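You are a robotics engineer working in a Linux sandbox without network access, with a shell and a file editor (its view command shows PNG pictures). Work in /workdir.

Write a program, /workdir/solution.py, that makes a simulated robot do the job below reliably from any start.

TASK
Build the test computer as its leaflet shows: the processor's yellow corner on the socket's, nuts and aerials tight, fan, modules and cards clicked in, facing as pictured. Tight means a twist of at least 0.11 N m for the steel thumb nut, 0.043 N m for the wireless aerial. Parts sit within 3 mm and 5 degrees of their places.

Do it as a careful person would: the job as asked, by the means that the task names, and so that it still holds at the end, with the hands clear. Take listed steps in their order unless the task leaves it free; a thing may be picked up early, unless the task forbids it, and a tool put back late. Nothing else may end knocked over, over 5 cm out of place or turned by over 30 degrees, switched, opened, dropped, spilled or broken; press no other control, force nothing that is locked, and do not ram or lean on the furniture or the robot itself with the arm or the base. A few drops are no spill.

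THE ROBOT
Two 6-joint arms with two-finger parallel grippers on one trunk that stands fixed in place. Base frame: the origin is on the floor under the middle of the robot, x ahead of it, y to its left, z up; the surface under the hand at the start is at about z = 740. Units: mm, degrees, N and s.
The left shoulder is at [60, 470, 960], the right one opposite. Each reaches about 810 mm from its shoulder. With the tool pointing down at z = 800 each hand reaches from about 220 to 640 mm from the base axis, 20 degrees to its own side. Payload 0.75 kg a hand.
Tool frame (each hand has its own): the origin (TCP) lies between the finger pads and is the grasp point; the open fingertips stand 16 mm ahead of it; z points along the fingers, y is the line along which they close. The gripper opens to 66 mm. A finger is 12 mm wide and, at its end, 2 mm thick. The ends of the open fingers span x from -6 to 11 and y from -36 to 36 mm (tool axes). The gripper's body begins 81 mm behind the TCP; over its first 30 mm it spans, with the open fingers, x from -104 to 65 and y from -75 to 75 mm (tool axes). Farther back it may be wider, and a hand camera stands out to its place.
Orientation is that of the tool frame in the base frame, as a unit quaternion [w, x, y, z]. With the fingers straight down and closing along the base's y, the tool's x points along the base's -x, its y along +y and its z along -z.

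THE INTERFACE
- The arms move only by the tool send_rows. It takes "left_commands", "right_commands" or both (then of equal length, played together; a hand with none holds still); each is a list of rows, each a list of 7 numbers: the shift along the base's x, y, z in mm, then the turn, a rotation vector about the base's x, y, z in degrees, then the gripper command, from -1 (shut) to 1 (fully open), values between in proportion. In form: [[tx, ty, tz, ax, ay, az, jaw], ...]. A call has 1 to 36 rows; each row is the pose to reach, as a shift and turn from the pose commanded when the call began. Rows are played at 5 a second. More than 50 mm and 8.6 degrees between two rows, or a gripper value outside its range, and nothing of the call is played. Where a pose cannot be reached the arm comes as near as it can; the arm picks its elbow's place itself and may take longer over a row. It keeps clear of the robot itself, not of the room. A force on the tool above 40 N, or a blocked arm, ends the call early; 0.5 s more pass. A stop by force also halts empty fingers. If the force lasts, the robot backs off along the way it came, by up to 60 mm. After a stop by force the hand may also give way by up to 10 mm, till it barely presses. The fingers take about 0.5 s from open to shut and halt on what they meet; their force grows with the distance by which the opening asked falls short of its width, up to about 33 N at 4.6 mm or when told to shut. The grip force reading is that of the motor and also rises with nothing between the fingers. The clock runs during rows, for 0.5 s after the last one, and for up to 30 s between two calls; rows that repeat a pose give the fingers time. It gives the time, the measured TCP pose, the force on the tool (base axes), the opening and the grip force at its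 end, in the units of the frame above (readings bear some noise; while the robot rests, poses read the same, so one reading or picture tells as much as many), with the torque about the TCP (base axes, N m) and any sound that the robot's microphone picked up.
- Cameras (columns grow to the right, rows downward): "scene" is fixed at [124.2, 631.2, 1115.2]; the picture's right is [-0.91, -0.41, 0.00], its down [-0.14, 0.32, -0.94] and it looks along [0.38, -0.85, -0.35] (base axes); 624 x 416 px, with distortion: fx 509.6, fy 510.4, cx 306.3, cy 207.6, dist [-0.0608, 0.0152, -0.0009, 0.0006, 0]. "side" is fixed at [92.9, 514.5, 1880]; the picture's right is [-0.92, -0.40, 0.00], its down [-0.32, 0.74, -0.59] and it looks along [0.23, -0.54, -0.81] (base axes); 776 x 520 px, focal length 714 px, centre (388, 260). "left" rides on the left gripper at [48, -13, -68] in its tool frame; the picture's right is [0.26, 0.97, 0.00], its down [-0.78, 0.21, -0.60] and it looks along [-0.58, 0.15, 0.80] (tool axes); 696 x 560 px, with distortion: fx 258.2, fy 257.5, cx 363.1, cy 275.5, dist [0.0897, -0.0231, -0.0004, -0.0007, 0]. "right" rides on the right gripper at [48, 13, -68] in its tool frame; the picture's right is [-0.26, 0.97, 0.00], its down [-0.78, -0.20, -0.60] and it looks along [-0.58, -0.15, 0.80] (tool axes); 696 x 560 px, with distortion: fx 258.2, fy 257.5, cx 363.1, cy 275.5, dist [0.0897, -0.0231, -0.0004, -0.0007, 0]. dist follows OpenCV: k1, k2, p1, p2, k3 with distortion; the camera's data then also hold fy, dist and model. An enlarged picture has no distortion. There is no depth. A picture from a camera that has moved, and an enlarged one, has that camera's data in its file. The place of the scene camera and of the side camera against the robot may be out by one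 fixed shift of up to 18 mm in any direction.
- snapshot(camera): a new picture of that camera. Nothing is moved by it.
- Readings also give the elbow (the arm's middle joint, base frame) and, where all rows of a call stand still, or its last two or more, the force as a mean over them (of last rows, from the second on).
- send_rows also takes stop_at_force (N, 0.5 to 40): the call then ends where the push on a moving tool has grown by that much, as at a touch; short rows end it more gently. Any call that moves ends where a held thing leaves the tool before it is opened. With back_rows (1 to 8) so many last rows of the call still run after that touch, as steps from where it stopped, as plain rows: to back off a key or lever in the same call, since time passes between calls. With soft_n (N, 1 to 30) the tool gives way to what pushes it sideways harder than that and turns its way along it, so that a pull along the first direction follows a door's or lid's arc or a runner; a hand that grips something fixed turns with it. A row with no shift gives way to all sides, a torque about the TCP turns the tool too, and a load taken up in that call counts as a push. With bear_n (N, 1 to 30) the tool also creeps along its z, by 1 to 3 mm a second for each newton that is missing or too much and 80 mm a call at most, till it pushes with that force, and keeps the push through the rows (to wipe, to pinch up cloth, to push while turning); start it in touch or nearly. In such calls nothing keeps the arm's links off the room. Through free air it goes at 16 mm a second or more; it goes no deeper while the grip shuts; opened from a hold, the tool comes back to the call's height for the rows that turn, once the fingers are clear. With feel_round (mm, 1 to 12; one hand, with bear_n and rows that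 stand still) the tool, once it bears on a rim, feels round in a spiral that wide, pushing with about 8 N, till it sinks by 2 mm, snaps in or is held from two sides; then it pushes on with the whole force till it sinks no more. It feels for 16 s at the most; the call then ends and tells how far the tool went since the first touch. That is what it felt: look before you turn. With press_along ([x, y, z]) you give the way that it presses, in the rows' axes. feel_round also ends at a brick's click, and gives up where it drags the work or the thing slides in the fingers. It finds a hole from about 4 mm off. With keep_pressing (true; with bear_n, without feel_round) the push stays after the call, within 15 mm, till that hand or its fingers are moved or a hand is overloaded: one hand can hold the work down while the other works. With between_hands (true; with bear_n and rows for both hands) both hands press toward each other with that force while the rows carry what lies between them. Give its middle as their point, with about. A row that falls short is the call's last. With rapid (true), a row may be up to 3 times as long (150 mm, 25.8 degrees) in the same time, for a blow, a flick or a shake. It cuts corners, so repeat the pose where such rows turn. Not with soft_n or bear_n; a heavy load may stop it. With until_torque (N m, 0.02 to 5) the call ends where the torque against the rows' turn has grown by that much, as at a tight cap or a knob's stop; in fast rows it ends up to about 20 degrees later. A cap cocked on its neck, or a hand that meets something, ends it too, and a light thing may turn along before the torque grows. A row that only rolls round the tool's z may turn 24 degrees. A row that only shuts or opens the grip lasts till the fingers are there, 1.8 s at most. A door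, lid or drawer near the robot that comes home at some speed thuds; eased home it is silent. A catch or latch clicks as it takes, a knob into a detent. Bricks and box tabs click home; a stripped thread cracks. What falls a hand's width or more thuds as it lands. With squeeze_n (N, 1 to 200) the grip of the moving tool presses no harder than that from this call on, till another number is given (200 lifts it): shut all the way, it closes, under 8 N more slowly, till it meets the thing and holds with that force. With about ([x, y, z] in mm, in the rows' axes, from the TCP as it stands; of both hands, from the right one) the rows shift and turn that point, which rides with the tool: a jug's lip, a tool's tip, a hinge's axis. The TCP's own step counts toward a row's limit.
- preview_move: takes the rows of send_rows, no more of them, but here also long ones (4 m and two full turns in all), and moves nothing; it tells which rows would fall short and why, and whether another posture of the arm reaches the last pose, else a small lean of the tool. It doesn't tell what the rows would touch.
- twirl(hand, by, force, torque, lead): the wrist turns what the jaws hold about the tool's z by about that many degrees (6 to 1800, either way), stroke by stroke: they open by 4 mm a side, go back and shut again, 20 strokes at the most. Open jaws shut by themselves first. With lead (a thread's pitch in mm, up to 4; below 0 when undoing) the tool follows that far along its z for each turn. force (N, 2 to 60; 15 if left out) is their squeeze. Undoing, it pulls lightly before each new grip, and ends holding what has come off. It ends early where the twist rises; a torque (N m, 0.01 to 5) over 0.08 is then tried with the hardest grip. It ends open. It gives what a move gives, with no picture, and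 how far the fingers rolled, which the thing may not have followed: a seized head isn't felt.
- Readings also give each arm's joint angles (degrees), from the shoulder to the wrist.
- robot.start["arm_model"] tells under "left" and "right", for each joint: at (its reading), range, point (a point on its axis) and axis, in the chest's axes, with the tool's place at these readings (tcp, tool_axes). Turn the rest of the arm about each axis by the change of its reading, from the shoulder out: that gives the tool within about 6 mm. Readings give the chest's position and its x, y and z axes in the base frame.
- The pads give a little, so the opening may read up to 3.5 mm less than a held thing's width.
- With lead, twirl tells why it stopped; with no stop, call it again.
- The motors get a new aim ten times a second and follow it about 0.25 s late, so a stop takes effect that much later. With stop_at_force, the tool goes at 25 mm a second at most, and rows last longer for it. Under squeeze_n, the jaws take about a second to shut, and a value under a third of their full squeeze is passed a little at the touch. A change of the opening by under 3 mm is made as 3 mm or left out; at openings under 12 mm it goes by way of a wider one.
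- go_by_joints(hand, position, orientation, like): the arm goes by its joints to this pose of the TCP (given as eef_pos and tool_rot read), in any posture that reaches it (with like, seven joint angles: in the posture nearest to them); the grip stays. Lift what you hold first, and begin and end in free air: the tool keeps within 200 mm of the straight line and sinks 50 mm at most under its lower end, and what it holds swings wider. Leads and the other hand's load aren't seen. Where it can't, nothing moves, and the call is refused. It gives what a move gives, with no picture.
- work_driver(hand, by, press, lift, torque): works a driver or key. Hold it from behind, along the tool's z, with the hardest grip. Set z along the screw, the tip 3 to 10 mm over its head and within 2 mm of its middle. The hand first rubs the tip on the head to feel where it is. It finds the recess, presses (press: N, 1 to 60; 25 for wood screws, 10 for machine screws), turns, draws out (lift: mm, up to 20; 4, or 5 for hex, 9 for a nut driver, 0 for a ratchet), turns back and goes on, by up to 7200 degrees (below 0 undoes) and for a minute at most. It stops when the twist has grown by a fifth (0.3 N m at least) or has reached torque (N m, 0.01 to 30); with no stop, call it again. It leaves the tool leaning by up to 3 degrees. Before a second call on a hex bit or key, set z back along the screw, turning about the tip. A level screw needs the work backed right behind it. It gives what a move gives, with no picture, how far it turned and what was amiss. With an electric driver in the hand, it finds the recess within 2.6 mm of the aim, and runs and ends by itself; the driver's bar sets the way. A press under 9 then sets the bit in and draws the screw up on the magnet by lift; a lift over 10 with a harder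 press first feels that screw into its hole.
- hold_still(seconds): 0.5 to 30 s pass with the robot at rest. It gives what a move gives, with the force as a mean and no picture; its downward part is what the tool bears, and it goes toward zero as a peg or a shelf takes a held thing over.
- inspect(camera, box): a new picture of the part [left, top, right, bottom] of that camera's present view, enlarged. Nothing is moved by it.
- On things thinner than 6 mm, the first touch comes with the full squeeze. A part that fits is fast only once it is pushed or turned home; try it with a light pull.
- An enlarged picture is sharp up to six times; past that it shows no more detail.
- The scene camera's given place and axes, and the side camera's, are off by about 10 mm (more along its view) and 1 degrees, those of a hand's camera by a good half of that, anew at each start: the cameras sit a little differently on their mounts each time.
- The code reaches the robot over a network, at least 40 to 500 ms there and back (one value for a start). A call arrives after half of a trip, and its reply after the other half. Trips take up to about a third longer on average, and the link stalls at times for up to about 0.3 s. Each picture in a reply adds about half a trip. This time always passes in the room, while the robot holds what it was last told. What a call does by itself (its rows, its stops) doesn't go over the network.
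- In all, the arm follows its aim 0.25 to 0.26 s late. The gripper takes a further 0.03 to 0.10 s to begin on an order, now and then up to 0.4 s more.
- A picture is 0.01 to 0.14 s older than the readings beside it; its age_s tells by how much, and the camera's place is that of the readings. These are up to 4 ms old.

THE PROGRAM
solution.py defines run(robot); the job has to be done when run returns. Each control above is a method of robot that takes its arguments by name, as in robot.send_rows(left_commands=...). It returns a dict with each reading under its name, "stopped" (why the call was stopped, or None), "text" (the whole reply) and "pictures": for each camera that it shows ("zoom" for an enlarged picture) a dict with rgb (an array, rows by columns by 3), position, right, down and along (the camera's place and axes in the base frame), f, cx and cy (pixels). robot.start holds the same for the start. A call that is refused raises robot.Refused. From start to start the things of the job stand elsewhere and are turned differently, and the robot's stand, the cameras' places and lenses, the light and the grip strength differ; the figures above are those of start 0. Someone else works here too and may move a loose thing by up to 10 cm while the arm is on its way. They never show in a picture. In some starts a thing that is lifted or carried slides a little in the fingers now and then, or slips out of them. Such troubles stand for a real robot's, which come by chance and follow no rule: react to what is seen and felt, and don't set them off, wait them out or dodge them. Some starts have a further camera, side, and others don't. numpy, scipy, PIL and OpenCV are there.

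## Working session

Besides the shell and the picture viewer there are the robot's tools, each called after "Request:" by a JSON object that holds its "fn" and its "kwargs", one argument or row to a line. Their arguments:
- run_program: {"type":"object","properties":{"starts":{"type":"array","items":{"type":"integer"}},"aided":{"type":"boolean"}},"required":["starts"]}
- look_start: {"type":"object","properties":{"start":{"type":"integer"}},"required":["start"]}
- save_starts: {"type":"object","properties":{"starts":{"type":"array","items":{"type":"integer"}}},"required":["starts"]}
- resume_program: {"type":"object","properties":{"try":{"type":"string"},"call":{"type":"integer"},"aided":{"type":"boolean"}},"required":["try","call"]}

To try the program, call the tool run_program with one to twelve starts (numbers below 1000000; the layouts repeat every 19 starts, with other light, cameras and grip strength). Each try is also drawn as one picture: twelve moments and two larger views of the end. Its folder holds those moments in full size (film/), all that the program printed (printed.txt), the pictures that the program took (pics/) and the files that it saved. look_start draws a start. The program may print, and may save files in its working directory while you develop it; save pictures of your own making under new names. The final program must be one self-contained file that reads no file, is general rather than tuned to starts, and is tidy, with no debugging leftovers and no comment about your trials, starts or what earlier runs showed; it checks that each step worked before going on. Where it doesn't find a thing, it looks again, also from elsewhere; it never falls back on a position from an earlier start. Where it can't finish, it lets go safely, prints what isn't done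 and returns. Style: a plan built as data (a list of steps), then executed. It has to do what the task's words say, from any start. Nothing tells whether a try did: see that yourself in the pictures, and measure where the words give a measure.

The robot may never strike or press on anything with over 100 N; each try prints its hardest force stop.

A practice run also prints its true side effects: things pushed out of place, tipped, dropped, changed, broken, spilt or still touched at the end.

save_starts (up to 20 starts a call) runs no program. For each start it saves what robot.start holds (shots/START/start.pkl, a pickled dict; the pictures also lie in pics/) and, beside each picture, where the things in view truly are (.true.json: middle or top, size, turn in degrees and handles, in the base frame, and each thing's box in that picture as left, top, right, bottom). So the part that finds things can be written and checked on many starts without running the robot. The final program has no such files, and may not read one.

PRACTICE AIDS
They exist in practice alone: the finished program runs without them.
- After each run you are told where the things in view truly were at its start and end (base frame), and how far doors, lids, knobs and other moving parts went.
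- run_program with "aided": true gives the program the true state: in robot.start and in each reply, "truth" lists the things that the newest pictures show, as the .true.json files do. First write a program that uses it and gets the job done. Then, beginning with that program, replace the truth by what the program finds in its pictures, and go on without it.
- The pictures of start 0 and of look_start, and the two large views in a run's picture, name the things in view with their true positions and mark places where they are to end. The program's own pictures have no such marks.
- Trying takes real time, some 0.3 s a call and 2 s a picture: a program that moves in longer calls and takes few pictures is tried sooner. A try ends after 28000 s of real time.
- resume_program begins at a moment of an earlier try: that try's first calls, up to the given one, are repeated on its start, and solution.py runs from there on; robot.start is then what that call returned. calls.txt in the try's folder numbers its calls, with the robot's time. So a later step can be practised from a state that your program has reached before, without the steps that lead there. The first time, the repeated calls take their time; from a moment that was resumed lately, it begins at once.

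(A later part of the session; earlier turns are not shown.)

```bash
cd /workdir && cat src/p_hold.py src/o_plan.py
```

```text
from o_plan import *


# ---------------------------------------------------------------- taking, passing on and letting go

DOWN = np.array([0, 0, -1.0])
PINCH = pose((3.5, 0, 12))
BACKS = (45, 30, 60, 80, 100, 20)       # from how far back a hand may come in


def above(frame, height):
    return shifted(frame, -height * DOWN)


def backed(tool, distance):
    return tool @ pose((0, 0, -distance))


def pinched(arm, in_hand):
    """The pose in the hand that is nearest to a given one and lies flat between the pads."""
    nominal = inverse(PINCH) @ inverse(arm.grip)
    step = offset(np.eye(4), inverse(PINCH) @ in_hand @ inverse(nominal))
    return PINCH @ nudged(np.eye(4), step * [1, 0, 1, 0, 1, 0]) @ nominal


def hiders(cell, part):
    return [(thing.shape.solids, thing.frame) for thing in cell.things if thing.frame is not None and thing is not part
            and norm(thing.middle - part.middle) < thing.shape.radius + part.shape.radius + 60]


def spread_between(shape, one, other):
    """How far the corners of a shape lie apart at two poses, at the most."""
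    return norm(carry(one, shape.corners) - carry(other, shape.corners), axis=1).max()


def measure(cell, part, views, swing=8):
    """Fits a held part's pose in the hand to some views, that hand's first; gives how well the edges support it.

    The part may have swung between the pads by about so many degrees.
    """
    arm, shape, random = part.holder, part.shape, np.random.default_rng(0)
    pinch, expected = arm.tool @ PINCH, arm.tool @ pinched(arm, arm.in_hand)
    slopes = block_diag(pinch[:3, :3].T, pinch[:3, :3].T)
    slopes[:3, 3:] = pinch[:3, :3].T @ np.radians(np.cross(np.eye(3), pinch[:3, 3] - expected[:3, 3])).T
    belief = slopes.T @ trust((4, 0.3, 4), (0.8, swing, 0.8)) @ slopes
    sharp, own, others = [copy.copy(view.close or view) for view in views], views[0].doubt, hiders(cell, part)
    for view, enlarged in zip(views, sharp):
        enlarged.doubt = 0.1 if view.arm is arm else np.hypot(own, view.doubt)
    search = Search(sharp, [], [], (0, 0), (5, 5))

    def slid(starts, count, spreads):
        """The likeliest of many poses that lie slid between the pads from some poses."""
        slides = random.normal(size=(count, 6)) * [1, 0, 1, 0, swing / 4, 0] * np.resize(spreads, (count, 1))
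        slides = np.array([pinch @ nudged(np.eye(4), slide) for slide in slides]) @ inverse(pinch)
        frames = (slides[:, None] @ starts).reshape(-1, 4, 4)
        return frames[np.argsort(-search.edge_score(shape, frames, sharp, 100))]

    def worth(found):
        change = np.tanh(spread_between(shape, found[0], expected) / 5) * (0.02 if len(views) > 1 else 0.1)
        return found[1] * (0.15 + search.colour_score(shape, found[0][None], sharp, 900)[0]) * (1 - change)

    def best_of(starts):
        return max((fit(shape, start, sharp, (1.2, 0.8, 0.5, 0.3, 0.25), (expected, belief), others) for start in starts), key=worth)
    starts = []
    for start in slid(expected[None], 4000, (1.5, 3, 4, 7))[:150]:
        if len(starts) < 10 and all(spread_between(shape, start, other) > 3 for other in starts):
            starts.append(start)
    frame, support = best_of([expected] + [slid(start[None], 8 * swing, 0.6)[0] for start in starts])
    sight = unit(frame[:3, 3] - views[0].camera[:3, 3])
    for _ in range(2):
        frame, support = best_of([shifted(frame, step * sight) for step in (-3, -1.5, 0, 1.5, 3)])
    arm.in_hand = inverse(arm.tool) @ frame
    if len(views) > 1 and support > 0.35 and views[1].doubt < own:
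        seen = fit(shape, frame, [views[1].close or views[1]], (0.5, 0.3), (frame, trust(own, 0.01)), others)[0]
        arm.local = pose(seen[:3, 3] - frame[:3, 3]) @ arm.local
    part.frame = arm.tool @ arm.in_hand
    return support


def around(part, frame=None):
    """Points that frame a part in a picture."""
    shape = part.shape
    return carry(part.frame if frame is None else frame, shape.middle + 1.2 * (shape.corners - shape.middle))


def gauge(cell, part, watcher=None):
    """Sees how a part lies in the hand, again if it has slid; the other hand may watch from the side."""
    check_hold(cell, part.holder)
    for swing in (8, 8, 45):
        before = part.frame
        views = cell.looks((part.holder, watcher), around(part))
        support = measure(cell, part, views, swing)
        if support > 0.35 and (spread_between(part.shape, before, part.frame) < 4 or swing > 8):
            break


def check_hold(cell, arm):
    """Makes sure that a part is still between the fingers; if not, it is taken to lie below them."""
    part = arm.held
    if part and not -4.5 < arm.gap - arm.width < 2.5:
        arm.held, part.holder, part.frame = None, None, above(part.frame, PCB - part.middle[2])
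        raise Setback(f"the {part.name} has slipped from the {arm.side} hand")


def come_near(cell, arm, poses):
    """Takes an arm through free air to the first of some poses that it can get to."""
    for frame in poses:
        if arm.margin(frame) > -1:
            with contextlib.suppress(NoWay):
                return cell.travel(arm, frame)
    raise NoWay(f"no free way for the {arm.side} arm")


def approach(cell, arm, part, tool, gap):
    """Opens a hand and takes it to where it can come straight in to a pose on a part; shuns that grip if it cannot."""
    cell.jaws(arm, gap, squeeze_n=200)
    way = np.array([backed(tool, back) for back in range(0, max(BACKS) + 1, 5)])
    room = np.minimum.accumulate(cell.room(carry_balls(way, hand_balls(arm.sign, gap)), [part]).min(1))
    try:
        come_near(cell, arm, [way[back // 5] for back in BACKS if room[back // 5] > min(room[0], 1.5) - 1])
    except NoWay:
        cell.grips[part.kind].shun(inverse(part.frame) @ tool)
        raise


def take(cell, arm, part, grip, width, gap):
    """Closes a hand on a part, whether that lies or is held out by the other hand."""
    approach(cell, arm, part, part.frame @ grip, gap)
    if part.holder:
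        gauge(cell, part, arm)
    view = cell.look(arm, around(part)).sharpest(part.middle)
    view.doubt = 0.05
    place, support = fit(part.shape, part.frame, [view], (2, 1.2, 0.7, 0.4), (part.frame, trust(1.2, 2)), hiders(cell, part))
    if support < 0.3:
        raise Setback(f"the {part.name} is not where it was")
    tool = place @ grip
    landed = cell.land(arm, tool, tool[:3, 2], (14, 8, 4), [(0, 0, TIP)], (1.3, 1.1))
    arm.grip, arm.width = grip, width
    if landed and gap > width + 9:
        cell.jaws(arm, width + 6)
    in_hand = pinched(arm, inverse(arm.tool) @ place)
    if landed:
        cell.jaws(arm, 0)
    if not (landed and -4.5 < arm.gap - width < 4):
        cell.grips[part.kind].shun(grip)
        cell.jaws(arm, gap)
        draw_back(cell, arm, part)
        raise Setback(f"the {arm.side} hand did not get hold of the {part.name}")
    arm.held, arm.in_hand, arm.width, arm.hold_failed = part, in_hand, max(width, arm.gap), False
    part.holder = arm


def draw_back(cell, arm, part):
    """Draws an open hand back from a part, as far as it takes to be clear of it."""
    tool, balls = arm.tool_at(arm.aim), hand_balls(arm.sign, arm.gap)
    skin = carry(inverse(tool) @ part.frame, part.shape.skin)
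    within = TIP - skin[np.abs(skin[:, 0]) < 30, 2].min(initial=TIP)
    for back in (max(40, within + 12), 40, 25, 15):
        way = np.array(between(tool, backed(tool, back), 5))
        if arm.margin(way[-1]) > -2 and (back == 15 or cell.room(carry_balls(way, balls), [part]).min() > 0):
            return cell.line(arm, way[-1], 8, relax=True)


def let_go(cell, arm, gap, place=None):
    """Opens a hand and draws it back; the part stays at a place, or in the other hand."""
    part, arm.held = arm.held, None
    if part.holder is arm:
        part.holder, part.frame = None, place
    cell.jaws(arm, gap)
    draw_back(cell, arm, part)


def pick_up(cell, arm, part, grips):
    _, tools, gaps = hold_costs(cell, arm, part, part.frame, grips)
    part.frame = tools[0] @ inverse(grips.frames[0])
    take(cell, arm, part, grips.frames[0], grips.widths[0], gaps[0])
    cell.line(arm, above(arm.tool_at(arm.aim), 20), 5, relax=True)
    gauge(cell, part)


def place_for_hand(cell, part, place):
    """The one of a place's like poses that suits the hand that holds a part, and the opening to let go with there."""
    arm = part.holder
    grips = cell.grips[part.kind].with_taken(inverse(arm.in_hand), arm.width).only([-1])
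    costs, tools, gaps = hold_costs(cell, arm, part, place, grips)
    if not np.isfinite(costs[0]):
        raise Setback(f"the {part.name} has shifted in the {arm.side} hand")
    return tools[0] @ arm.in_hand, gaps[0]


def carry_over(cell, part, place, heights):
    """Brings a held part over a place."""
    arm, place = part.holder, place_for_hand(cell, part, place)[0]
    come_near(cell, arm, [above(place, height) @ inverse(arm.in_hand) for height in heights])
    check_hold(cell, arm)


def ease_down(cell, part, place, low, patience):
    """Lowers a held part to a height over a place, and stirs it where it sticks; gives the height that it gets to."""
    arm, stuck = part.holder, 0
    grip, height = inverse(arm.in_hand), part.frame[2, 3] - place[2, 3]
    while height > low + 0.7 and stuck <= patience:
        if stuck < 2:
            lower = above(place, max(height - 3.5, low - 0.5)) @ grip
            cell.press(arm, [lower] * 3, place[:3, 3], 2 * stuck)
        else:
            angles, radius = np.arange(1, 17) * np.pi / 4, 0.8 * (stuck - 1)
            stirs = np.c_[np.cos(angles), np.sin(angles), np.zeros((16, 3)), np.sin(1.5 * angles) * 40 / (30 + part.shape.radius)]
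            frames = [nudged(above(place, height - 1), radius * stir) @ grip for stir in (*stirs, *np.zeros((2, 6)))]
            cell.press(arm, frames, place[:3, 3], 2.5)
        before, height = height, part.frame[2, 3] - place[2, 3]
        stuck = stuck + 1 if height > before - 0.7 else 0
    return height
from n_scene import *


# ---------------------------------------------------------------- choosing the grips that bring a part to its place

PUT_DOWN, HAND_OVER = 7.0, 6.0      # what a change of grip costs


def free_map(cell, without):
    """How far each 5 mm square of the table lies from things and from edges."""
    free = np.zeros((181, 91), np.uint8)
    free[5:-5, 5:-13] = 1
    for thing in cell.things:
        if thing.frame is None or thing in without or thing.name in ("deck", "leaflet"):
            continue
        for solid in thing.shape.solids:
            corners = carry(thing.frame, solid[:3] + solid[3:6] * grid((-1, 1), (-1, 1), (-1, 1)))
            outline = cv2.convexHull(map_cells(corners).astype(np.int32))
            if corners[:, 2].max() > MAT + 1 or thing.kind:
                cv2.fillConvexPoly(free, outline, 0)
            cv2.polylines(free, [outline], True, 0, 1 + int(max(corners[:, 2].max() - 60, 0) / 6))
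    return 5 * cv2.distanceTransform(free, cv2.DIST_L2, 3)


def map_cells(points):
    return np.clip((points[..., :2] + [225, 450]) / 5 + 0.5, 0, [90, 180]).astype(int)


def stations(cell, part, without):
    """Poses in which a part can be put down for a while, within reach of both arms or near one of them."""
    shape, free = part.shape, free_map(cell, without)
    spots = grid(range(-190, 160, 10), range(-420, 421, 10), (0,))
    spots[:, 2] = MAT * (depth_in(TRAY.solids[:1], spots)[:, 0] < 0)
    distances = np.array([norm((spots - arm.shoulder)[:, :2], axis=1) for arm in cell.arms])
    strains = np.vstack([np.maximum(np.abs(distances - 440) - 40, 0), np.maximum(distances.max(0) - 520, 0)])
    places = []
    for up in part.kind.stands:
        height = np.abs(up) @ (shape.high - shape.middle)
        for yaw in [0] if up in UP and part.kind.round else range(0, 360, 30):
            lying = pose((0, 0, height), rz(yaw) @ turn(90 * np.cross(up, UP[0]))) @ pose(-shape.middle)
            columns, rows = np.moveaxis(map_cells(spots[:, None] + carry(lying, shape.feet[:, :3])), -1, 0)
            room = free[rows, columns].min(1)
            worth = np.where(room > 7, np.minimum(room, 30 + 1.2 * height) - 0.3 * strains + 8 * cell.whims(len(room)), -np.inf)
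            places += [shifted(lying, spots[index]) for index in set(worth.argmax(1)) if room[index] > 7]
    return places


def pair_costs(grips):
    """What it costs for two hands to hold a part by each two grips, and the turn of the second that does best."""
    hands = np.array([carry_balls(frame, coarse_hand(width + 10)) for frame, width in zip(grips.frames, grips.widths)])
    turns = grips.alike[::3] if grips.kind.round else grips.alike[:1]
    costs = np.full((len(turns), len(hands), len(hands)), np.inf)
    for cost, turning in zip(costs, turns):
        others = carry_balls(turning, hands.reshape(-1, 4))
        for row, hand, frame in zip(cost, hands, grips.frames):
            room = (cdist(hand[:, :3], others[:, :3]) - hand[:, 3:] - others[:, 3]).min(0).reshape(len(hands), -1).min(1)
            alike = (turning @ grips.frames)[:, :3, 2] @ frame[:3, 2]
            row[:] = np.where((room > 3) & (alike < 0.6), HAND_OVER + 8 * np.exp(-np.abs(room) / 6) + alike ** 2, np.inf)
    return costs.min(0), turns[costs.argmin(0)]


def meeting(cell, part, frames, widths):
    """A pose of a part, low over the table, at which the left and the right hand can hold it by a grip each, or None."""
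    backed = [frame @ np.array([pose((0, 0, -back)) for back in (0, 15, 30, 50)]) for frame in frames]
    hands = [hand_balls(arm.sign, min(width + 10, OPEN)) for arm, width in zip(cell.arms, widths)]
    if min(ball_gap(carry_balls(backed[one], hands[one]), carry_balls(frames[1 - one], hands[1 - one])).min()
           for one in (0, 1)) < 5.5:
        return None
    left, right = frames[0][:3, 2], frames[1][:3, 2]
    across = unit(right - left)
    below = unit(left + right + 0.01 * frames[0][:3, 0] - across * (across @ (0.01 * frames[0][:3, 0])))
    upright = inverse(pose((frames[0][:3, 3] + frames[1][:3, 3]) / 2, np.c_[np.cross(below, across), across, -below]))
    middle = (cell.arms[0].shoulder + cell.arms[1].shoulder) / 2
    options = grid((-180, -120, -60), (-60, 0, 60), range(90, 260, 30), (-25, 0, 25), (-25, 0, 25), (-30, 0, 30, 60, 90))
    places = np.array([pose((x, middle[1] + y, z), rz(heading) @ rx(lean) @ ry(-tip)) @ upright
                       for x, y, z, heading, lean, tip in options])
    margin = np.min([arm.margin(places @ tool) for arm, tools in zip(cell.arms, backed) for tool in tools[::3]], 0)
    worth = np.minimum(margin, 20) - 0.15 * options[:, 2] - 20 * (options[:, 0] < FRONT + 50) + 5 * cell.whims(len(options))
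    places = places[margin > 4][np.argsort(-worth[margin > 4])]
    balls = np.vstack([carry_balls(frame, coarse_hand(width + 10)) for frame, width in zip(frames, widths)]
                      + [part.shape.balls[::3]])
    free = cell.room(carry_balls(places, balls), [part]).min(1) > 22 if len(places) else np.zeros(0, bool)
    return places[free.argmax()] if free.any() else None


class Transfer:
    """The cheapest chain of grips that takes a part to a goal; without a goal, to any free spot."""

    def __init__(self, cell, part, goal, pushed=False):
        self.cell, self.part, self.goal = cell, part, goal
        self.grips = cell.grips[part.kind]
        if part.holder:
            self.grips = self.grips.with_taken(inverse(part.holder.in_hand), part.holder.width)
        self.start, self.end = np.full((2, 2, len(self.grips.frames)), np.inf)
        if part.holder:
            self.start[cell.arms.index(part.holder), -1] = 0
        else:
            self.start = self.costs_at(part.frame) + self.grips.flaws
        if goal is not None:
            self.end = self.costs_at(goal) + np.where(pushed & ~self.grips.pushes, 2 * HAND_OVER, 0)
        if part.holder and part.holder.hold_failed:
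            self.end[:, -1] += 4 * PUT_DOWN

    def costs_at(self, place):
        return np.array([hold_costs(self.cell, arm, self.part, place, self.grips)[0] for arm in self.cell.arms])

    def keep_some_grips(self):
        """Goes on with the grips that suit the start or the end best, and an even share of the others."""
        count = len(self.grips.frames)
        some = set(pick_some(130, count)) | {count - 1}
        for costs in (*self.start, *(self.end + self.grips.flaws)):
            order = np.argsort(costs)[:np.isfinite(costs).sum()]
            some |= set(order[:25]) | set(order[pick_some(45, len(order))])
        some = sorted(some)
        self.grips, self.start, self.end = self.grips.only(some), self.start[:, some], self.end[:, some]

    def chain(self, tables, pairs):
        """The cheapest way as a cost and a list of (side, grip, what follows, where or to which grip)."""
        values = [self.end if self.goal is not None else tables.min(0, initial=np.inf)]
        for _ in range(3):
            anew = values[-1] + self.grips.flaws
            waiting = PUT_DOWN + (tables + anew).min((1, 2), initial=np.inf)
            values.append(np.min([values[0], (tables + waiting[:, None, None]).min(0, initial=np.inf),
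                                  (pairs + anew[::-1, None]).min(2)], 0))
        side, grip = np.unravel_index((self.start + values[-1]).argmin(), self.start.shape)
        cost, links = self.start[side, grip] + values[-1][side, grip], []
        while np.isfinite(cost) and values[-1][side, grip] < values[0][side, grip]:
            value, anew = values.pop()[side, grip], values[-1] + self.grips.flaws
            takers = pairs[grip] + anew[1 - side]
            if takers.min() <= value + 1e-6:
                links.append((side, grip, "hand over", takers.argmin()))
                side, grip = 1 - side, takers.argmin()
            else:
                totals = tables[:, side, grip, None, None] + tables + anew
                station, *taker = np.unravel_index(totals.argmin(), totals.shape)
                links.append((side, grip, "put down", station))
                side, grip = taker
        last = ("set in", None) if self.goal is not None else ("put down", tables[:, side, grip].argmin() if len(tables) else 0)
        return cost, links + [(side, grip, *last)]

    def solve(self):
        """The first grip, what follows on it, and for that the place, or the other hand's grip and the meeting."""
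        cell, part = self.cell, self.part
        direct = self.start + self.end
        if direct.min() < min(self.start.min() + (self.end + self.grips.flaws).min() + HAND_OVER, 1e9) + 3 * bool(part.holder):
            side, grip = np.unravel_index(direct.argmin(), direct.shape)
            return cell.arms[side], self.grips.only([grip]), "set in", self.goal
        if not np.isfinite(self.start).any() or not (self.goal is None or np.isfinite(self.end).any()):
            raise NoRoom(f"there is no room to hold the {part.name}")
        self.keep_some_grips()
        places = stations(cell, part, [part] * (self.goal is not None or part.holder is not None))
        tables = np.array([[rough_costs(arm, place, self.grips) for arm in cell.arms] for place in places])
        tables = tables.reshape(-1, *self.start.shape)
        (pairs, turns), checked, meetings = pair_costs(self.grips), set(), {}
        for _ in range(80):
            cost, links = self.chain(tables, pairs)
            if not np.isfinite(cost):
                break
            sound = True
            for side, grip, action, detail in links:
                if action == "put down" and detail not in checked:
                    checked.add(detail)
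                    tables[detail], sound = self.costs_at(places[detail]), False
                if action == "hand over":
                    frames = [self.grips.frames[grip], turns[grip, detail] @ self.grips.frames[detail]]
                    order = slice(None, None, 1 - 2 * side)
                    place = meeting(cell, part, frames[order], self.grips.widths[[grip, detail]][order])
                    meetings[grip, detail] = frames[1], self.grips.widths[detail], place
                    if place is None:
                        pairs[grip, detail], sound = np.inf, False
            if sound:
                side, grip, action, detail = links[0]
                self.links = cost, links
                target = self.goal if action == "set in" else places[detail] if action == "put down" else meetings[grip, detail]
                return cell.arms[side], self.grips.only([grip]), action, target
        raise NoRoom(f"no chain of grips takes the {part.name} to its place")


def rough_costs(arm, place, grips):
    """The least that each grip may cost on a part that lies free at a place."""
    costs, tools = reach_costs(arm, place, grips, 20)
    level = carry(place, grips.kind.shape.feet[:, :3])[:, 2].min()
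    some = np.isfinite(costs)
    balls = carry_balls(tools[some], np.vstack([BODY_BALLS, [(56, 0, -86, 22)]]))
    costs[some] += np.where((balls[..., 2] - balls[..., 3]).min(1) > level + 4, 0.7, np.inf)
    return costs.min(0)
```

```bash
cd /workdir && cat src/f_parts.py src/m_grips.py src/j_arm.py
```

```text
from e_board import *


# ---------------------------------------------------------------- the parts
# A part's frame lies at the middle of its underside, with z up as it is built in and x along its length.

TAB = 6.0
UP, FLAT = [(0, 0, 1)], [(0, 1, 0), (0, -1, 0)]
FLIPS = [turn(axis) for axis in np.vstack([np.zeros(3), 180 * np.eye(3)])]
QUARTERS = [rz(angle) for angle in (0, 90, 180, 270)]


class Kind:
    """A kind of part: its shape and main colour, which axes may point up at rest, and the turns that look alike."""

    def __init__(self, name, shape, colour, rests, twins, holders=()):
        self.name, self.shape, self.colour, self.rests = name, shape, colour, rests
        self.round = bool(shape.solids[0, 6])
        size = shape.high - shape.low
        self.stands = [up for up in rests if self.round or np.abs(up) @ size < 1.6 * size.min()][:2]
        middle = pose(shape.middle if self.round else shape.solids[0, :3])
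        self.twins = [middle @ pose(rotation=twin) @ inverse(middle) for twin in twins]
        self.holders = [pose((x, y, 21 - TAB), rz(0 if length > width else -90)) for x, y, length, width in holders]


def card(length, thickness, height, tab, colour, marks=(), **options):
    solids = [box(0, 0, length, thickness, TAB, height, colour), box(0, 0, tab, 1.6, 0, TAB, "gold")]
    return Shape(solids, marks, **options)


CORNERS = np.array(list(itertools.product((-1, 1), repeat=2)))
PROCESSOR = Kind("processor", Shape(
    [box(0, 0, 36, 36, 2, 6, "white"), box(0, 0, 40, 40, 0, 2, "green")],
    [patch(2, 6, [(-17.3, 17.3), (-5.3, 17.3), (-17.3, 5.3)], "yellow")]), "white", UP, QUARTERS)
SINK = Kind("heat sink", Shape(
    [box(0, 0, 54, 54, 0, 23.2, "copper"), box(0, 0, 139.6, 17.2, 0.9, 3.2, "steel")]
    + [rod(x, y, 3.8, 23.2, 29.6, "dark") for x, y in 20 * CORNERS],
    [patch(2, 3.2, ring(x, 0, 6.55)) for x in (-60, 60)], spacing=3), "copper", UP + FLAT, QUARTERS[:2])
NUT = Kind("thumb nut", Shape(
    [rod(0, 0, 15.5, 3.85, 23.7, "steel"), rod(0, 0, 10.7, 0, 3.85, "steel")],
    [patch(2, 23.7, ring(0, 0, 5.7), "dark"), patch(2, 0, ring(0, 0, 6.9), side=-1)], spacing=1.5), "steel", UP + FLAT, FLIPS[:2])
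FAN = Kind("fan", Shape(
    [box(0, 0, 52, 52, 0, 15, "white")],
    [patch(2, 15, ring(0, 0, 46.8), "dark")] + [patch(2, 15, ring(x, y, 4.7)) for x, y in 20 * CORNERS]),
    "dark", UP, FLIPS[:1])
MEMORY = Kind("memory stick", card(
    133, 7, 36, 126, "red", [patch(1, 3.5 * side, [(-26.4, 35.4), (-18.5, 24), (18.5, 24), (26.4, 35.4)], side=side)
                             for side in (-1, 1)], spacing=3, rounding=0.6), "red", UP + FLAT, FLIPS[:2], HOLDERS[:2])
YELLOW = Kind("yellow module", card(54, 14, 40, 49.5, "yellow", spacing=2, rounding=1.2),
              "yellow", UP + FLAT, FLIPS[:2], HOLDERS[3:4])
ORANGE = Kind("orange module", card(28, 9, 46, 22.6, "orange", spacing=2, rounding=1.3),
              "orange", UP + FLAT, FLIPS[:2], HOLDERS[2:3])
GRAPHICS = Kind("graphics card", card(
    150, 18, 64, 85, "dark", [patch(1, -9, ring(x, 35, 48.2), side=-1) for x in (-33, 33)]
    + [patch(2, 64, oblong(0, 0, 105, 6.4), "lime")], spacing=3.5, rounding=0.4), "dark", UP + FLAT, FLIPS, HOLDERS[4:5])
SOUND = Kind("sound card", card(
    70, 9, 50, 22.6, "blue", [patch(2, 50, ring(x, -1, 6.1), colour) for x, colour in ((-15, "lime"), (0, None), (15, "white"))],
    rounding=0.5), "blue", UP + FLAT, FLIPS, HOLDERS[5:])
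AERIAL = Kind("aerial", Shape(
    [rod(0, 0, 9.4, 40, 98, "dark", 11.4), rod(0, 0, 14, 0, 24, "dark"), rod(0, 0, 14, 24, 27), rod(0, 0, 14, 27, 34.4, "dark"),
     rod(0, 0, 11.4, 34.4, 40, "dark", 14), rod(0, 0, 6, 98, 102, "dark", 9.4)], spacing=2.5), "dark", UP + FLAT, FLIPS[:2])
KINDS = [YELLOW, MEMORY, MEMORY, SOUND, SINK, ORANGE, GRAPHICS, FAN, PROCESSOR, AERIAL, AERIAL, NUT, NUT]
from l_survey import *


# ---------------------------------------------------------------- ways to hold the parts

PAD = np.array([(x, 0, z) for z in (15.7, 14, 11, 7, 3) for x in (-1, 2, 5, 8)], float)
PAD_WEIGHTS = np.repeat([3, 3, 2, 1, 1], 4) / 40


def needed_room(balls):
    """How far each ball of a hand has to stay from things, in its tool frame."""
    return 0.3 + 0.04 * (TIP - balls[:, 2])


class Grips:
    """The ways to hold a kind of part: the tool's pose in the part's frame, the width, and how poor each grip is."""

    def __init__(self, kind, pinches, alike, weight, centre):
        self.kind, self.weight, self.centre = kind, weight, np.array(centre, float)
        self.alike = np.array([pose(rotation=rz(angle)) for angle in range(0, 360, alike)])
        rows = [row for pinch in pinches for row in self._pinches(*pinch)]
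        self.frames, self.widths, self.flaws, self.pushes = (np.array(column) for column in zip(*rows))

    def _pinches(self, solid, axis, spots, depths, flaw, pushes):
        """Grips across an axis of a solid, the fingertips so deep past each spot; pushes: how far off its middle."""
        middle, half = solid[:3], solid[3:6]
        closing, width = np.eye(3)[axis], 2 * half[axis]
        face = np.where(closing, 99, half if not solid[6] else [3.6, 3.6, half[2]])
        balls = hand_balls(0, width + 6)
        balls, tips = balls[balls[:, 2] < -12], grid((-1.4, 8.4), (-width / 2 - 1, width / 2 + 1), (TIP,))
        for spot, depth, angle, side in itertools.product(spots, depths, range(0, 360, 10), (-1, 1)):
            along = turn(angle * closing) @ np.roll(closing, 1)
            axes = np.stack([np.cross(side * closing, along), side * closing, along], 1)
            frame = pose(np.insert(spot, axis, middle[axis]), axes) @ pose((-3.5, 0, depth - TIP))
            pad = carry(frame, PAD)
            cover = PAD_WEIGHTS * (np.abs(pad - middle) < face + 0.3).all(1)
            if cover.sum() < (0.3 if min(face) > 3.2 else 0.15):
                continue
            touch = cover @ pad / cover.sum()
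            if (depth_in(self.kind.shape.solids, carry(frame, balls[:, :3])).min(1) < balls[:, 3] + 1).any():
                continue
            if depth_in(self.kind.shape.solids, carry(frame, tips)).min() < 0.4:
                continue
            lever = norm(np.cross(touch - self.centre, closing))
            yield (frame, width, flaw + 3 * (1 - cover.sum()) ** 2 + 0.06 * self.weight * lever,
                   abs(touch[0]) <= pushes and along[2] < 0.2)

    def only(self, some):
        fewer = copy.copy(self)
        fewer.frames, fewer.widths, fewer.flaws, fewer.pushes = (
            column[some] for column in (self.frames, self.widths, self.flaws, self.pushes))
        return fewer

    def with_taken(self, frame, width):
        """These grips and, last, one that is already taken and cannot be chosen anew."""
        more = self.only(np.r_[:len(self.frames), np.argmin(norm((self.frames - frame)[:, :3] * [30, 30, 30, 1], axis=(1, 2)))])
        more.frames[-1], more.widths[-1], more.flaws[-1] = frame, width, np.inf
        return more

    def shun(self, frame):
        """Makes the grips that are like one that has failed cost more."""
        unlike = norm((self.alike[:, None] @ self.frames - frame)[..., :3, :] * [15, 15, 15, 1], axis=(2, 3)).min(0)
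        self.flaws = self.flaws + 4 * np.exp(-(unlike / 9) ** 2)

    def taken(self, some):
        return np.broadcast_to(np.isinf(self.flaws), some.shape)[some]


def grid(*axes):
    return np.array(list(itertools.product(*axes)), float)


def card_grips(kind, alike, weight, places, others=()):
    body = kind.shape.solids[0]
    top = kind.shape.high[2]
    faces = (body, 1, grid(places, (top - 10, top - 20)), (6,), 0, max(0.3 * body[3], 10))
    return Grips(kind, [faces, *others], alike, weight, body[:3])


def all_grips():
    def body(kind, index=0):
        return kind.shape.solids[index]
    whole_memory = box(0, 0, 126, 5, 0, 36)[0]
    return {grips.kind: grips for grips in (
        Grips(PROCESSOR, [(body(PROCESSOR), axis, [(0, 4)], (-2.5, -1.6, -0.7, 0.2, 1.1), 0, 99) for axis in (0, 1)],
              360, 0.2, (0, 0, 3)),
        Grips(SINK, [(body(SINK), 1, grid((-12, 0, 12), (9, 15)), (5,), 0, 99),
                     (body(SINK), 0, grid((-12, 0, 12), (15,)), (5,), 1, 99)], 180, 2.5, (0, 0, 9)),
        Grips(NUT, [(body(NUT), 1, grid((0,), (10, 14, 18)), (3, 6), 0, 99),
                    (box(0, 0, 11, 11, 0, 23.7)[0], 2, grid((0,), (0,)), (3,), 2, 99)], 15, 0.3, (0, 0, 13)),
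        Grips(FAN, [(body(FAN), 1, grid((-12, 0, 12), (8,)), (3, 5.5), 0, 99)], 90, 0.4, (0, 0, 7)),
        Grips(AERIAL, [(body(AERIAL), 1, grid((0,), (50, 70, 90)), (7,), 0.5, 99),
                       (box(0, 0, 14, 14, 0, 34)[0] + np.eye(7)[6], 1, grid((0,), (14, 26)), (7,), 0, 99)],
              15, 0.2, (0, 0, 45)),
        card_grips(MEMORY, 180, 0.3, (-56, -38, -18, 0, 18, 38, 56),
                   [(whole_memory, 2, grid((-45, -22, 0, 22, 45), (0,)), (2.5,), 2, -1)]),
        card_grips(YELLOW, 180, 0.3, (-16, 0, 16), [(body(YELLOW), 0, grid((0,), (16, 24, 32)), (2, 5), 0.5, -1),
                                                    (box(0, 0, 49, 14, 0, 40)[0], 2, grid((0,), (0,)), (3,), 2, -1)]),
        card_grips(ORANGE, 180, 0.2, (-5, 0, 5), [(body(ORANGE), 0, grid((0,), (20, 29, 38)), (1.5, 3.5), 0.5, -1),
                                                  (box(0, 0, 22, 9, 0, 46)[0], 2, grid((0,), (0,)), (2.5,), 2, -1)]),
        card_grips(GRAPHICS, 360, 1.5, (-60, -40, -20, 0, 20, 40, 60),
                   [(body(GRAPHICS), 2, grid((-64, -52, 52, 64), (0,)), (4, 7), 1, -1)]),
        card_grips(SOUND, 360, 0.3, (-24, -10, 0, 10, 24), [(box(0, 0, 70, 9, 6, 50)[0], 2, grid((-24, 24), (0,)), (3,), 1, -1)]))}


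def reach_costs(arm, place, grips, rise):
    """Tool poses for all grips on a part at a place, and how awkward each is for an arm, whatever is in the way.

    The arm also has to reach each pose raised by rise.
    """
    tools = place @ grips.alike[:, None] @ grips.frames
    costs = np.full(tools.shape[:2], np.inf)
    some = tools[..., 2, 2] < 0.1
    margin = np.minimum(arm.margin(tools[some]), arm.margin(pose((0, 0, rise)) @ tools[some])) + 1.2 * grips.taken(some)
    costs[some] = np.where(margin > 1.5, 3 * np.exp(-np.abs(margin) / 5) + 2.5 * (1 + tools[some][:, 2, 2]), np.inf)
    return costs, tools


def hold_costs(cell, arm, part, place, grips, rise=20):
    """For each grip, how awkward it is for an arm on a part at a place, with the best tool pose and opening for it."""
    reach, tools = reach_costs(arm, place, grips, rise)
    costs, gaps = np.full(reach.shape, np.inf), np.zeros(reach.shape)
    hopeful = np.isfinite(reach)
    hopeful[hopeful] = cell.room(carry_balls(tools[hopeful], np.vstack([BODY_BALLS, BODY_BALLS - [0, 0, 20, 0]])), [part]).min(1) > 0
    for spare, price in ((20, 0), (11, 0.7), (6, 2)):
        for width in np.unique(grips.widths):
            some = hopeful & (grips.widths == width) & (costs > price + 1)
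            if not some.any():
                continue
            gap = min(width + spare, OPEN)
            balls = np.vstack([hand_balls(arm.sign, gap), hand_balls(arm.sign, width)[:2 * len(FINGER_BALLS)]])
            slack = (cell.room(carry_balls(tools[some], balls), [part]) - needed_room(balls)).min(1) + grips.taken(some)
            cost = np.where(slack > -2.5, price + 3 * np.exp(-np.maximum(slack, -3) / 2) + 12 * (slack < 0), np.inf)
            gaps[some] = np.where(cost < costs[some], gap, gaps[some])
            costs[some] = np.minimum(costs[some], cost)
    costs += reach
    best = costs.argmin(0), np.arange(len(grips.frames))
    return costs[best], tools[best], gaps[best]
from i_search import *


# ---------------------------------------------------------------- the arms

OFFSET, HAND = 59.55, 199.74
LIMITS = np.array([(-120, 120), (-70, 68.5), (23, 158), (-165, 165), (14, 121), (-165, 165)], float)
STIFFNESS = np.radians([60, 290, 220, 10, 37, 10])     # N m per degree
CALIBRATION_SPREAD = np.r_[[60] * 3, 1, 1, 20, [2] * 6, [0.2] * 3, [0.7] * 3, [0.15] * 3]


def chain(sign, joints):
    """The tool's pose in the robot's base frame, with a point on each joint's axis and those axes."""
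    rotation, place = np.eye(3), np.array([60, -470 * sign, 960.0])
    points, axes = [], []
    for index, link in enumerate(((0, 0, 0), (OFFSET, 0, 300), (0, 0, 300), (0, 0, 0), (0, 0, 0), (0, 0, HAND))):
        axis = np.array((0, 1.0, 0) if index in (1, 2, 4) else (0, 0, sign))
        points.append(place)
        axes.append(rotation @ axis)
        rotation = rotation @ turn(axis * joints[index])
        place = place + rotation @ link
    return pose(place, rotation), np.array(points), np.array(axes)


def unchain(sign, frames):
    """Joint angles for one or many tool poses in the robot's base frame; not a number where out of reach."""
    wrist = frames[..., :3, 3] - HAND * frames[..., :3, 2] - [60, -470 * sign, 960]
    upper, span = np.hypot(OFFSET, 300), norm(wrist, axis=-1)
    span = np.where((span < upper + 300) & (span > 10), span, np.nan)
    swing, bend = np.arctan2(wrist[..., 1], wrist[..., 0]), np.arctan2(OFFSET, 300)
    shoulder = np.arccos(wrist[..., 2] / span) - np.arccos((upper ** 2 + span ** 2 - 9e4) / (2 * upper * span)) - bend
    elbow = np.pi - np.arccos((upper ** 2 + 9e4 - span ** 2) / (600 * upper)) + bend
    cos, sin, pitch = np.cos(swing)[..., None], np.sin(swing)[..., None], (shoulder + elbow)[..., None]
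    ahead, y = cos * frames[..., 0, :3] + sin * frames[..., 1, :3], cos * frames[..., 1, :3] - sin * frames[..., 0, :3]
    x = np.cos(pitch) * ahead - np.sin(pitch) * frames[..., 2, :3]
    z = np.sin(pitch) * ahead + np.cos(pitch) * frames[..., 2, :3]
    return np.degrees(np.stack([sign * swing, shoulder, elbow, sign * np.arctan2(y[..., 2], x[..., 2]),
                                np.arccos(np.clip(z[..., 2], -1, 1)), sign * np.arctan2(z[..., 1], -z[..., 0])], -1))


def torques(points, axes, place, force):
    """The joint torques (N m) that a force at a place makes."""
    return (np.cross(place - points, force) * axes).sum(1) / 1000


def weight_torques(sign, joints):
    """The torques that the arm's own weight makes."""
    tool, points, axes = chain(sign, joints)
    links = ((7.85, (points[1] + points[2]) / 2, 2), (8.83, (points[2] + points[3]) / 2, 3),
             (8.83, points[3] + 100 * tool[:3, 2], 6))
    return sum(torques(points, axes, place, (0, 0, -weight)) * (np.arange(6) < count) for weight, place, count in links)


class Arm:
    """One arm: what it reads, what it was told, and how its readings relate to the world."""

    def __init__(self, side, reply):
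        self.side, self.sign = side, 1 if side == "right" else -1
        s = self.sign
        self.mount = pose((48, 13 * s, -68), square(np.array(
            [(-0.2578 * s, 0.9662, 0), (-0.7749, -0.2066 * s, -0.5974), (-0.5772, -0.1542 * s, 0.8019)]).T))
        self.mount = nudged(self.mount, np.array([-0.4, -0.42 * s, 0.15, -0.01 * s, 0.045, -0.1 * s]))
        self.eye, self.mat = self.mount, None
        self.rough_base, self.errors, self.sightings = pose((0, 0, -TABLE)), np.zeros(21), []
        self.local = np.eye(4)      # what the last picture showed to be amiss just here
        self.held, self.in_hand, self.grip, self.width, self.jaw = None, None, None, 0.0, OPEN
        self.hold_failed = False
        self.rest = np.array([5, -32, 118, 0, 85, 5.0])
        self.note(reply)
        self.start_afresh()

    def start_afresh(self):
        """Takes the pose that is read for the one that was asked."""
        self.aim, self.lean, self.trim = self.read, np.zeros(6), np.zeros(6)
        self.command = chain(self.sign, self.read + self.lag(self.read, self.lean))[0]

    def note(self, reply):
        w, x, y, z = reply[self.side + "_tool_rot"]
        frame = pose(reply[self.side + "_eef_pos"], Rotation.from_quat([x, y, z, w]).as_matrix())
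        self.read = unchain(self.sign, frame)
        self.gap = reply[self.side + "_finger_gap"]

    @property
    def base(self):
        return self.local @ nudged(self.rough_base, self.errors[:6])

    @property
    def shoulder(self):
        return carry(self.base, [60, -470 * self.sign, 960])

    def bend(self, read):
        """By how much the joints truly differ from their readings."""
        load = weight_torques(self.sign, read)
        return self.errors[6:12] + np.insert(self.errors[12:15], [0, 2, 3], 0) * load

    def tool_at(self, read):
        return self.base @ chain(self.sign, read + self.bend(read))[0] @ nudged(np.eye(4), self.errors[15:])

    @property
    def tool(self):
        return self.tool_at(self.read)

    def true_joints(self, frames):
        return unchain(self.sign, inverse(self.base) @ frames @ inverse(nudged(np.eye(4), self.errors[15:])))

    def margin(self, frames):
        """How many degrees the joints stay within their limits at one or many poses."""
        joints, errors = self.true_joints(frames), self.errors[6:12]
        low, high = LIMITS[:, 0] + np.maximum(errors, 0), LIMITS[:, 1] + np.minimum(errors, 0)
        return np.nan_to_num(np.minimum(joints - low, high - joints).min(-1), nan=-99)

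    def read_for(self, frame):
        joints = self.true_joints(frame)
        return joints - self.bend(joints - self.errors[6:12]) if np.isfinite(joints).all() else joints

    def lag(self, read, lean):
        """How far the command has to lead each joint, against its sag and its friction on the side it leans to."""
        load = weight_torques(self.sign, read)
        friction = np.array([0.13, 0.1 * abs(load[1]), 0.3, 0.04, 0.08, 0.04])
        return load * [0, -0.142, -0.105, -0.5, -0.37, 0] + lean * friction

    def correction(self, miss):
        """The change of the joints that makes up for a small miss, sparing those that have much friction."""
        tool, points, axes = chain(self.sign, self.read)
        slopes = np.c_[np.radians(np.cross(axes, tool[:3, 3] - points)), axes].T
        back = self.base[:3, :3].T
        weight = slopes.T @ trust(0.2, 0.4)
        return np.linalg.solve(weight @ slopes + np.diag(np.array([0.2, 0.4, 0.2, 1, 1, 1]) ** -2.0),
                               weight @ np.r_[back @ miss[:3], back @ miss[3:]])

    def learn(self, read, apparent, information):
        """Fits the arm's errors to all sightings of the mainboard, given where it has just seemed to lie."""
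        tool = inverse(apparent) @ self.tool_at(read)
        scatter = np.linalg.inv(information) + scatter_about(tool[:3, 3], 0.35, 0.06)
        self.sightings.append((read, tool, np.linalg.inv(scatter)))
        for _ in range(3 if len(self.sightings) < 4 else 1):
            belief = np.diag(CALIBRATION_SPREAD ** -2.0)
            pull = -belief @ self.errors
            for joints, seen, weight in self.sightings[:12] + self.sightings[12:][-30:]:
                slopes, miss = self._slopes(joints), offset(np.eye(4), self.tool_at(joints) @ inverse(seen))
                weight = weight / (1 + (len(self.sightings) > 3) * miss @ weight @ miss / 60)
                belief += slopes.T @ weight @ slopes
                pull -= slopes.T @ weight @ miss
            self.errors = self.errors + np.linalg.solve(belief, pull)

    def rebase(self, change):
        """Carries what is known of the arm over into a new frame of the world."""
        self.rough_base = nudged(change @ nudged(self.rough_base, self.errors[:6]), -self.errors[:6])
        self.sightings = [(read, change @ tool, weight) for read, tool, weight in self.sightings]

    def _slopes(self, read):
        """How the tool moves, as a shift and turn about the world's origin, with each of the errors."""
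        base, load = self.base, weight_torques(self.sign, read)
        tool, points, axes = chain(self.sign, read + self.bend(read))
        tool, axes = base @ tool, axes @ base[:3, :3].T

        def turning(places, about):
            return np.c_[np.radians(np.cross(places, about)), about]
        joints = turning(carry(base, points), axes)
        return np.vstack([np.eye(3, 6), turning(base[:3, 3], np.eye(3)), joints, (joints * load[:, None])[[1, 2, 4]],
                          np.c_[tool[:3, :3].T, np.zeros((3, 3))], turning(tool[:3, 3], tool[:3, :3].T)]).T

    def link_balls(self, read):
        """Balls along the upper arm and the forearm."""
        points = carry(self.base, chain(self.sign, read + self.errors[6:12])[1])
        return np.c_[np.vstack([np.linspace(points[1], points[2], 6), np.linspace(points[2], points[3], 7)[1:]]),
                     np.full(12, 45)]
```

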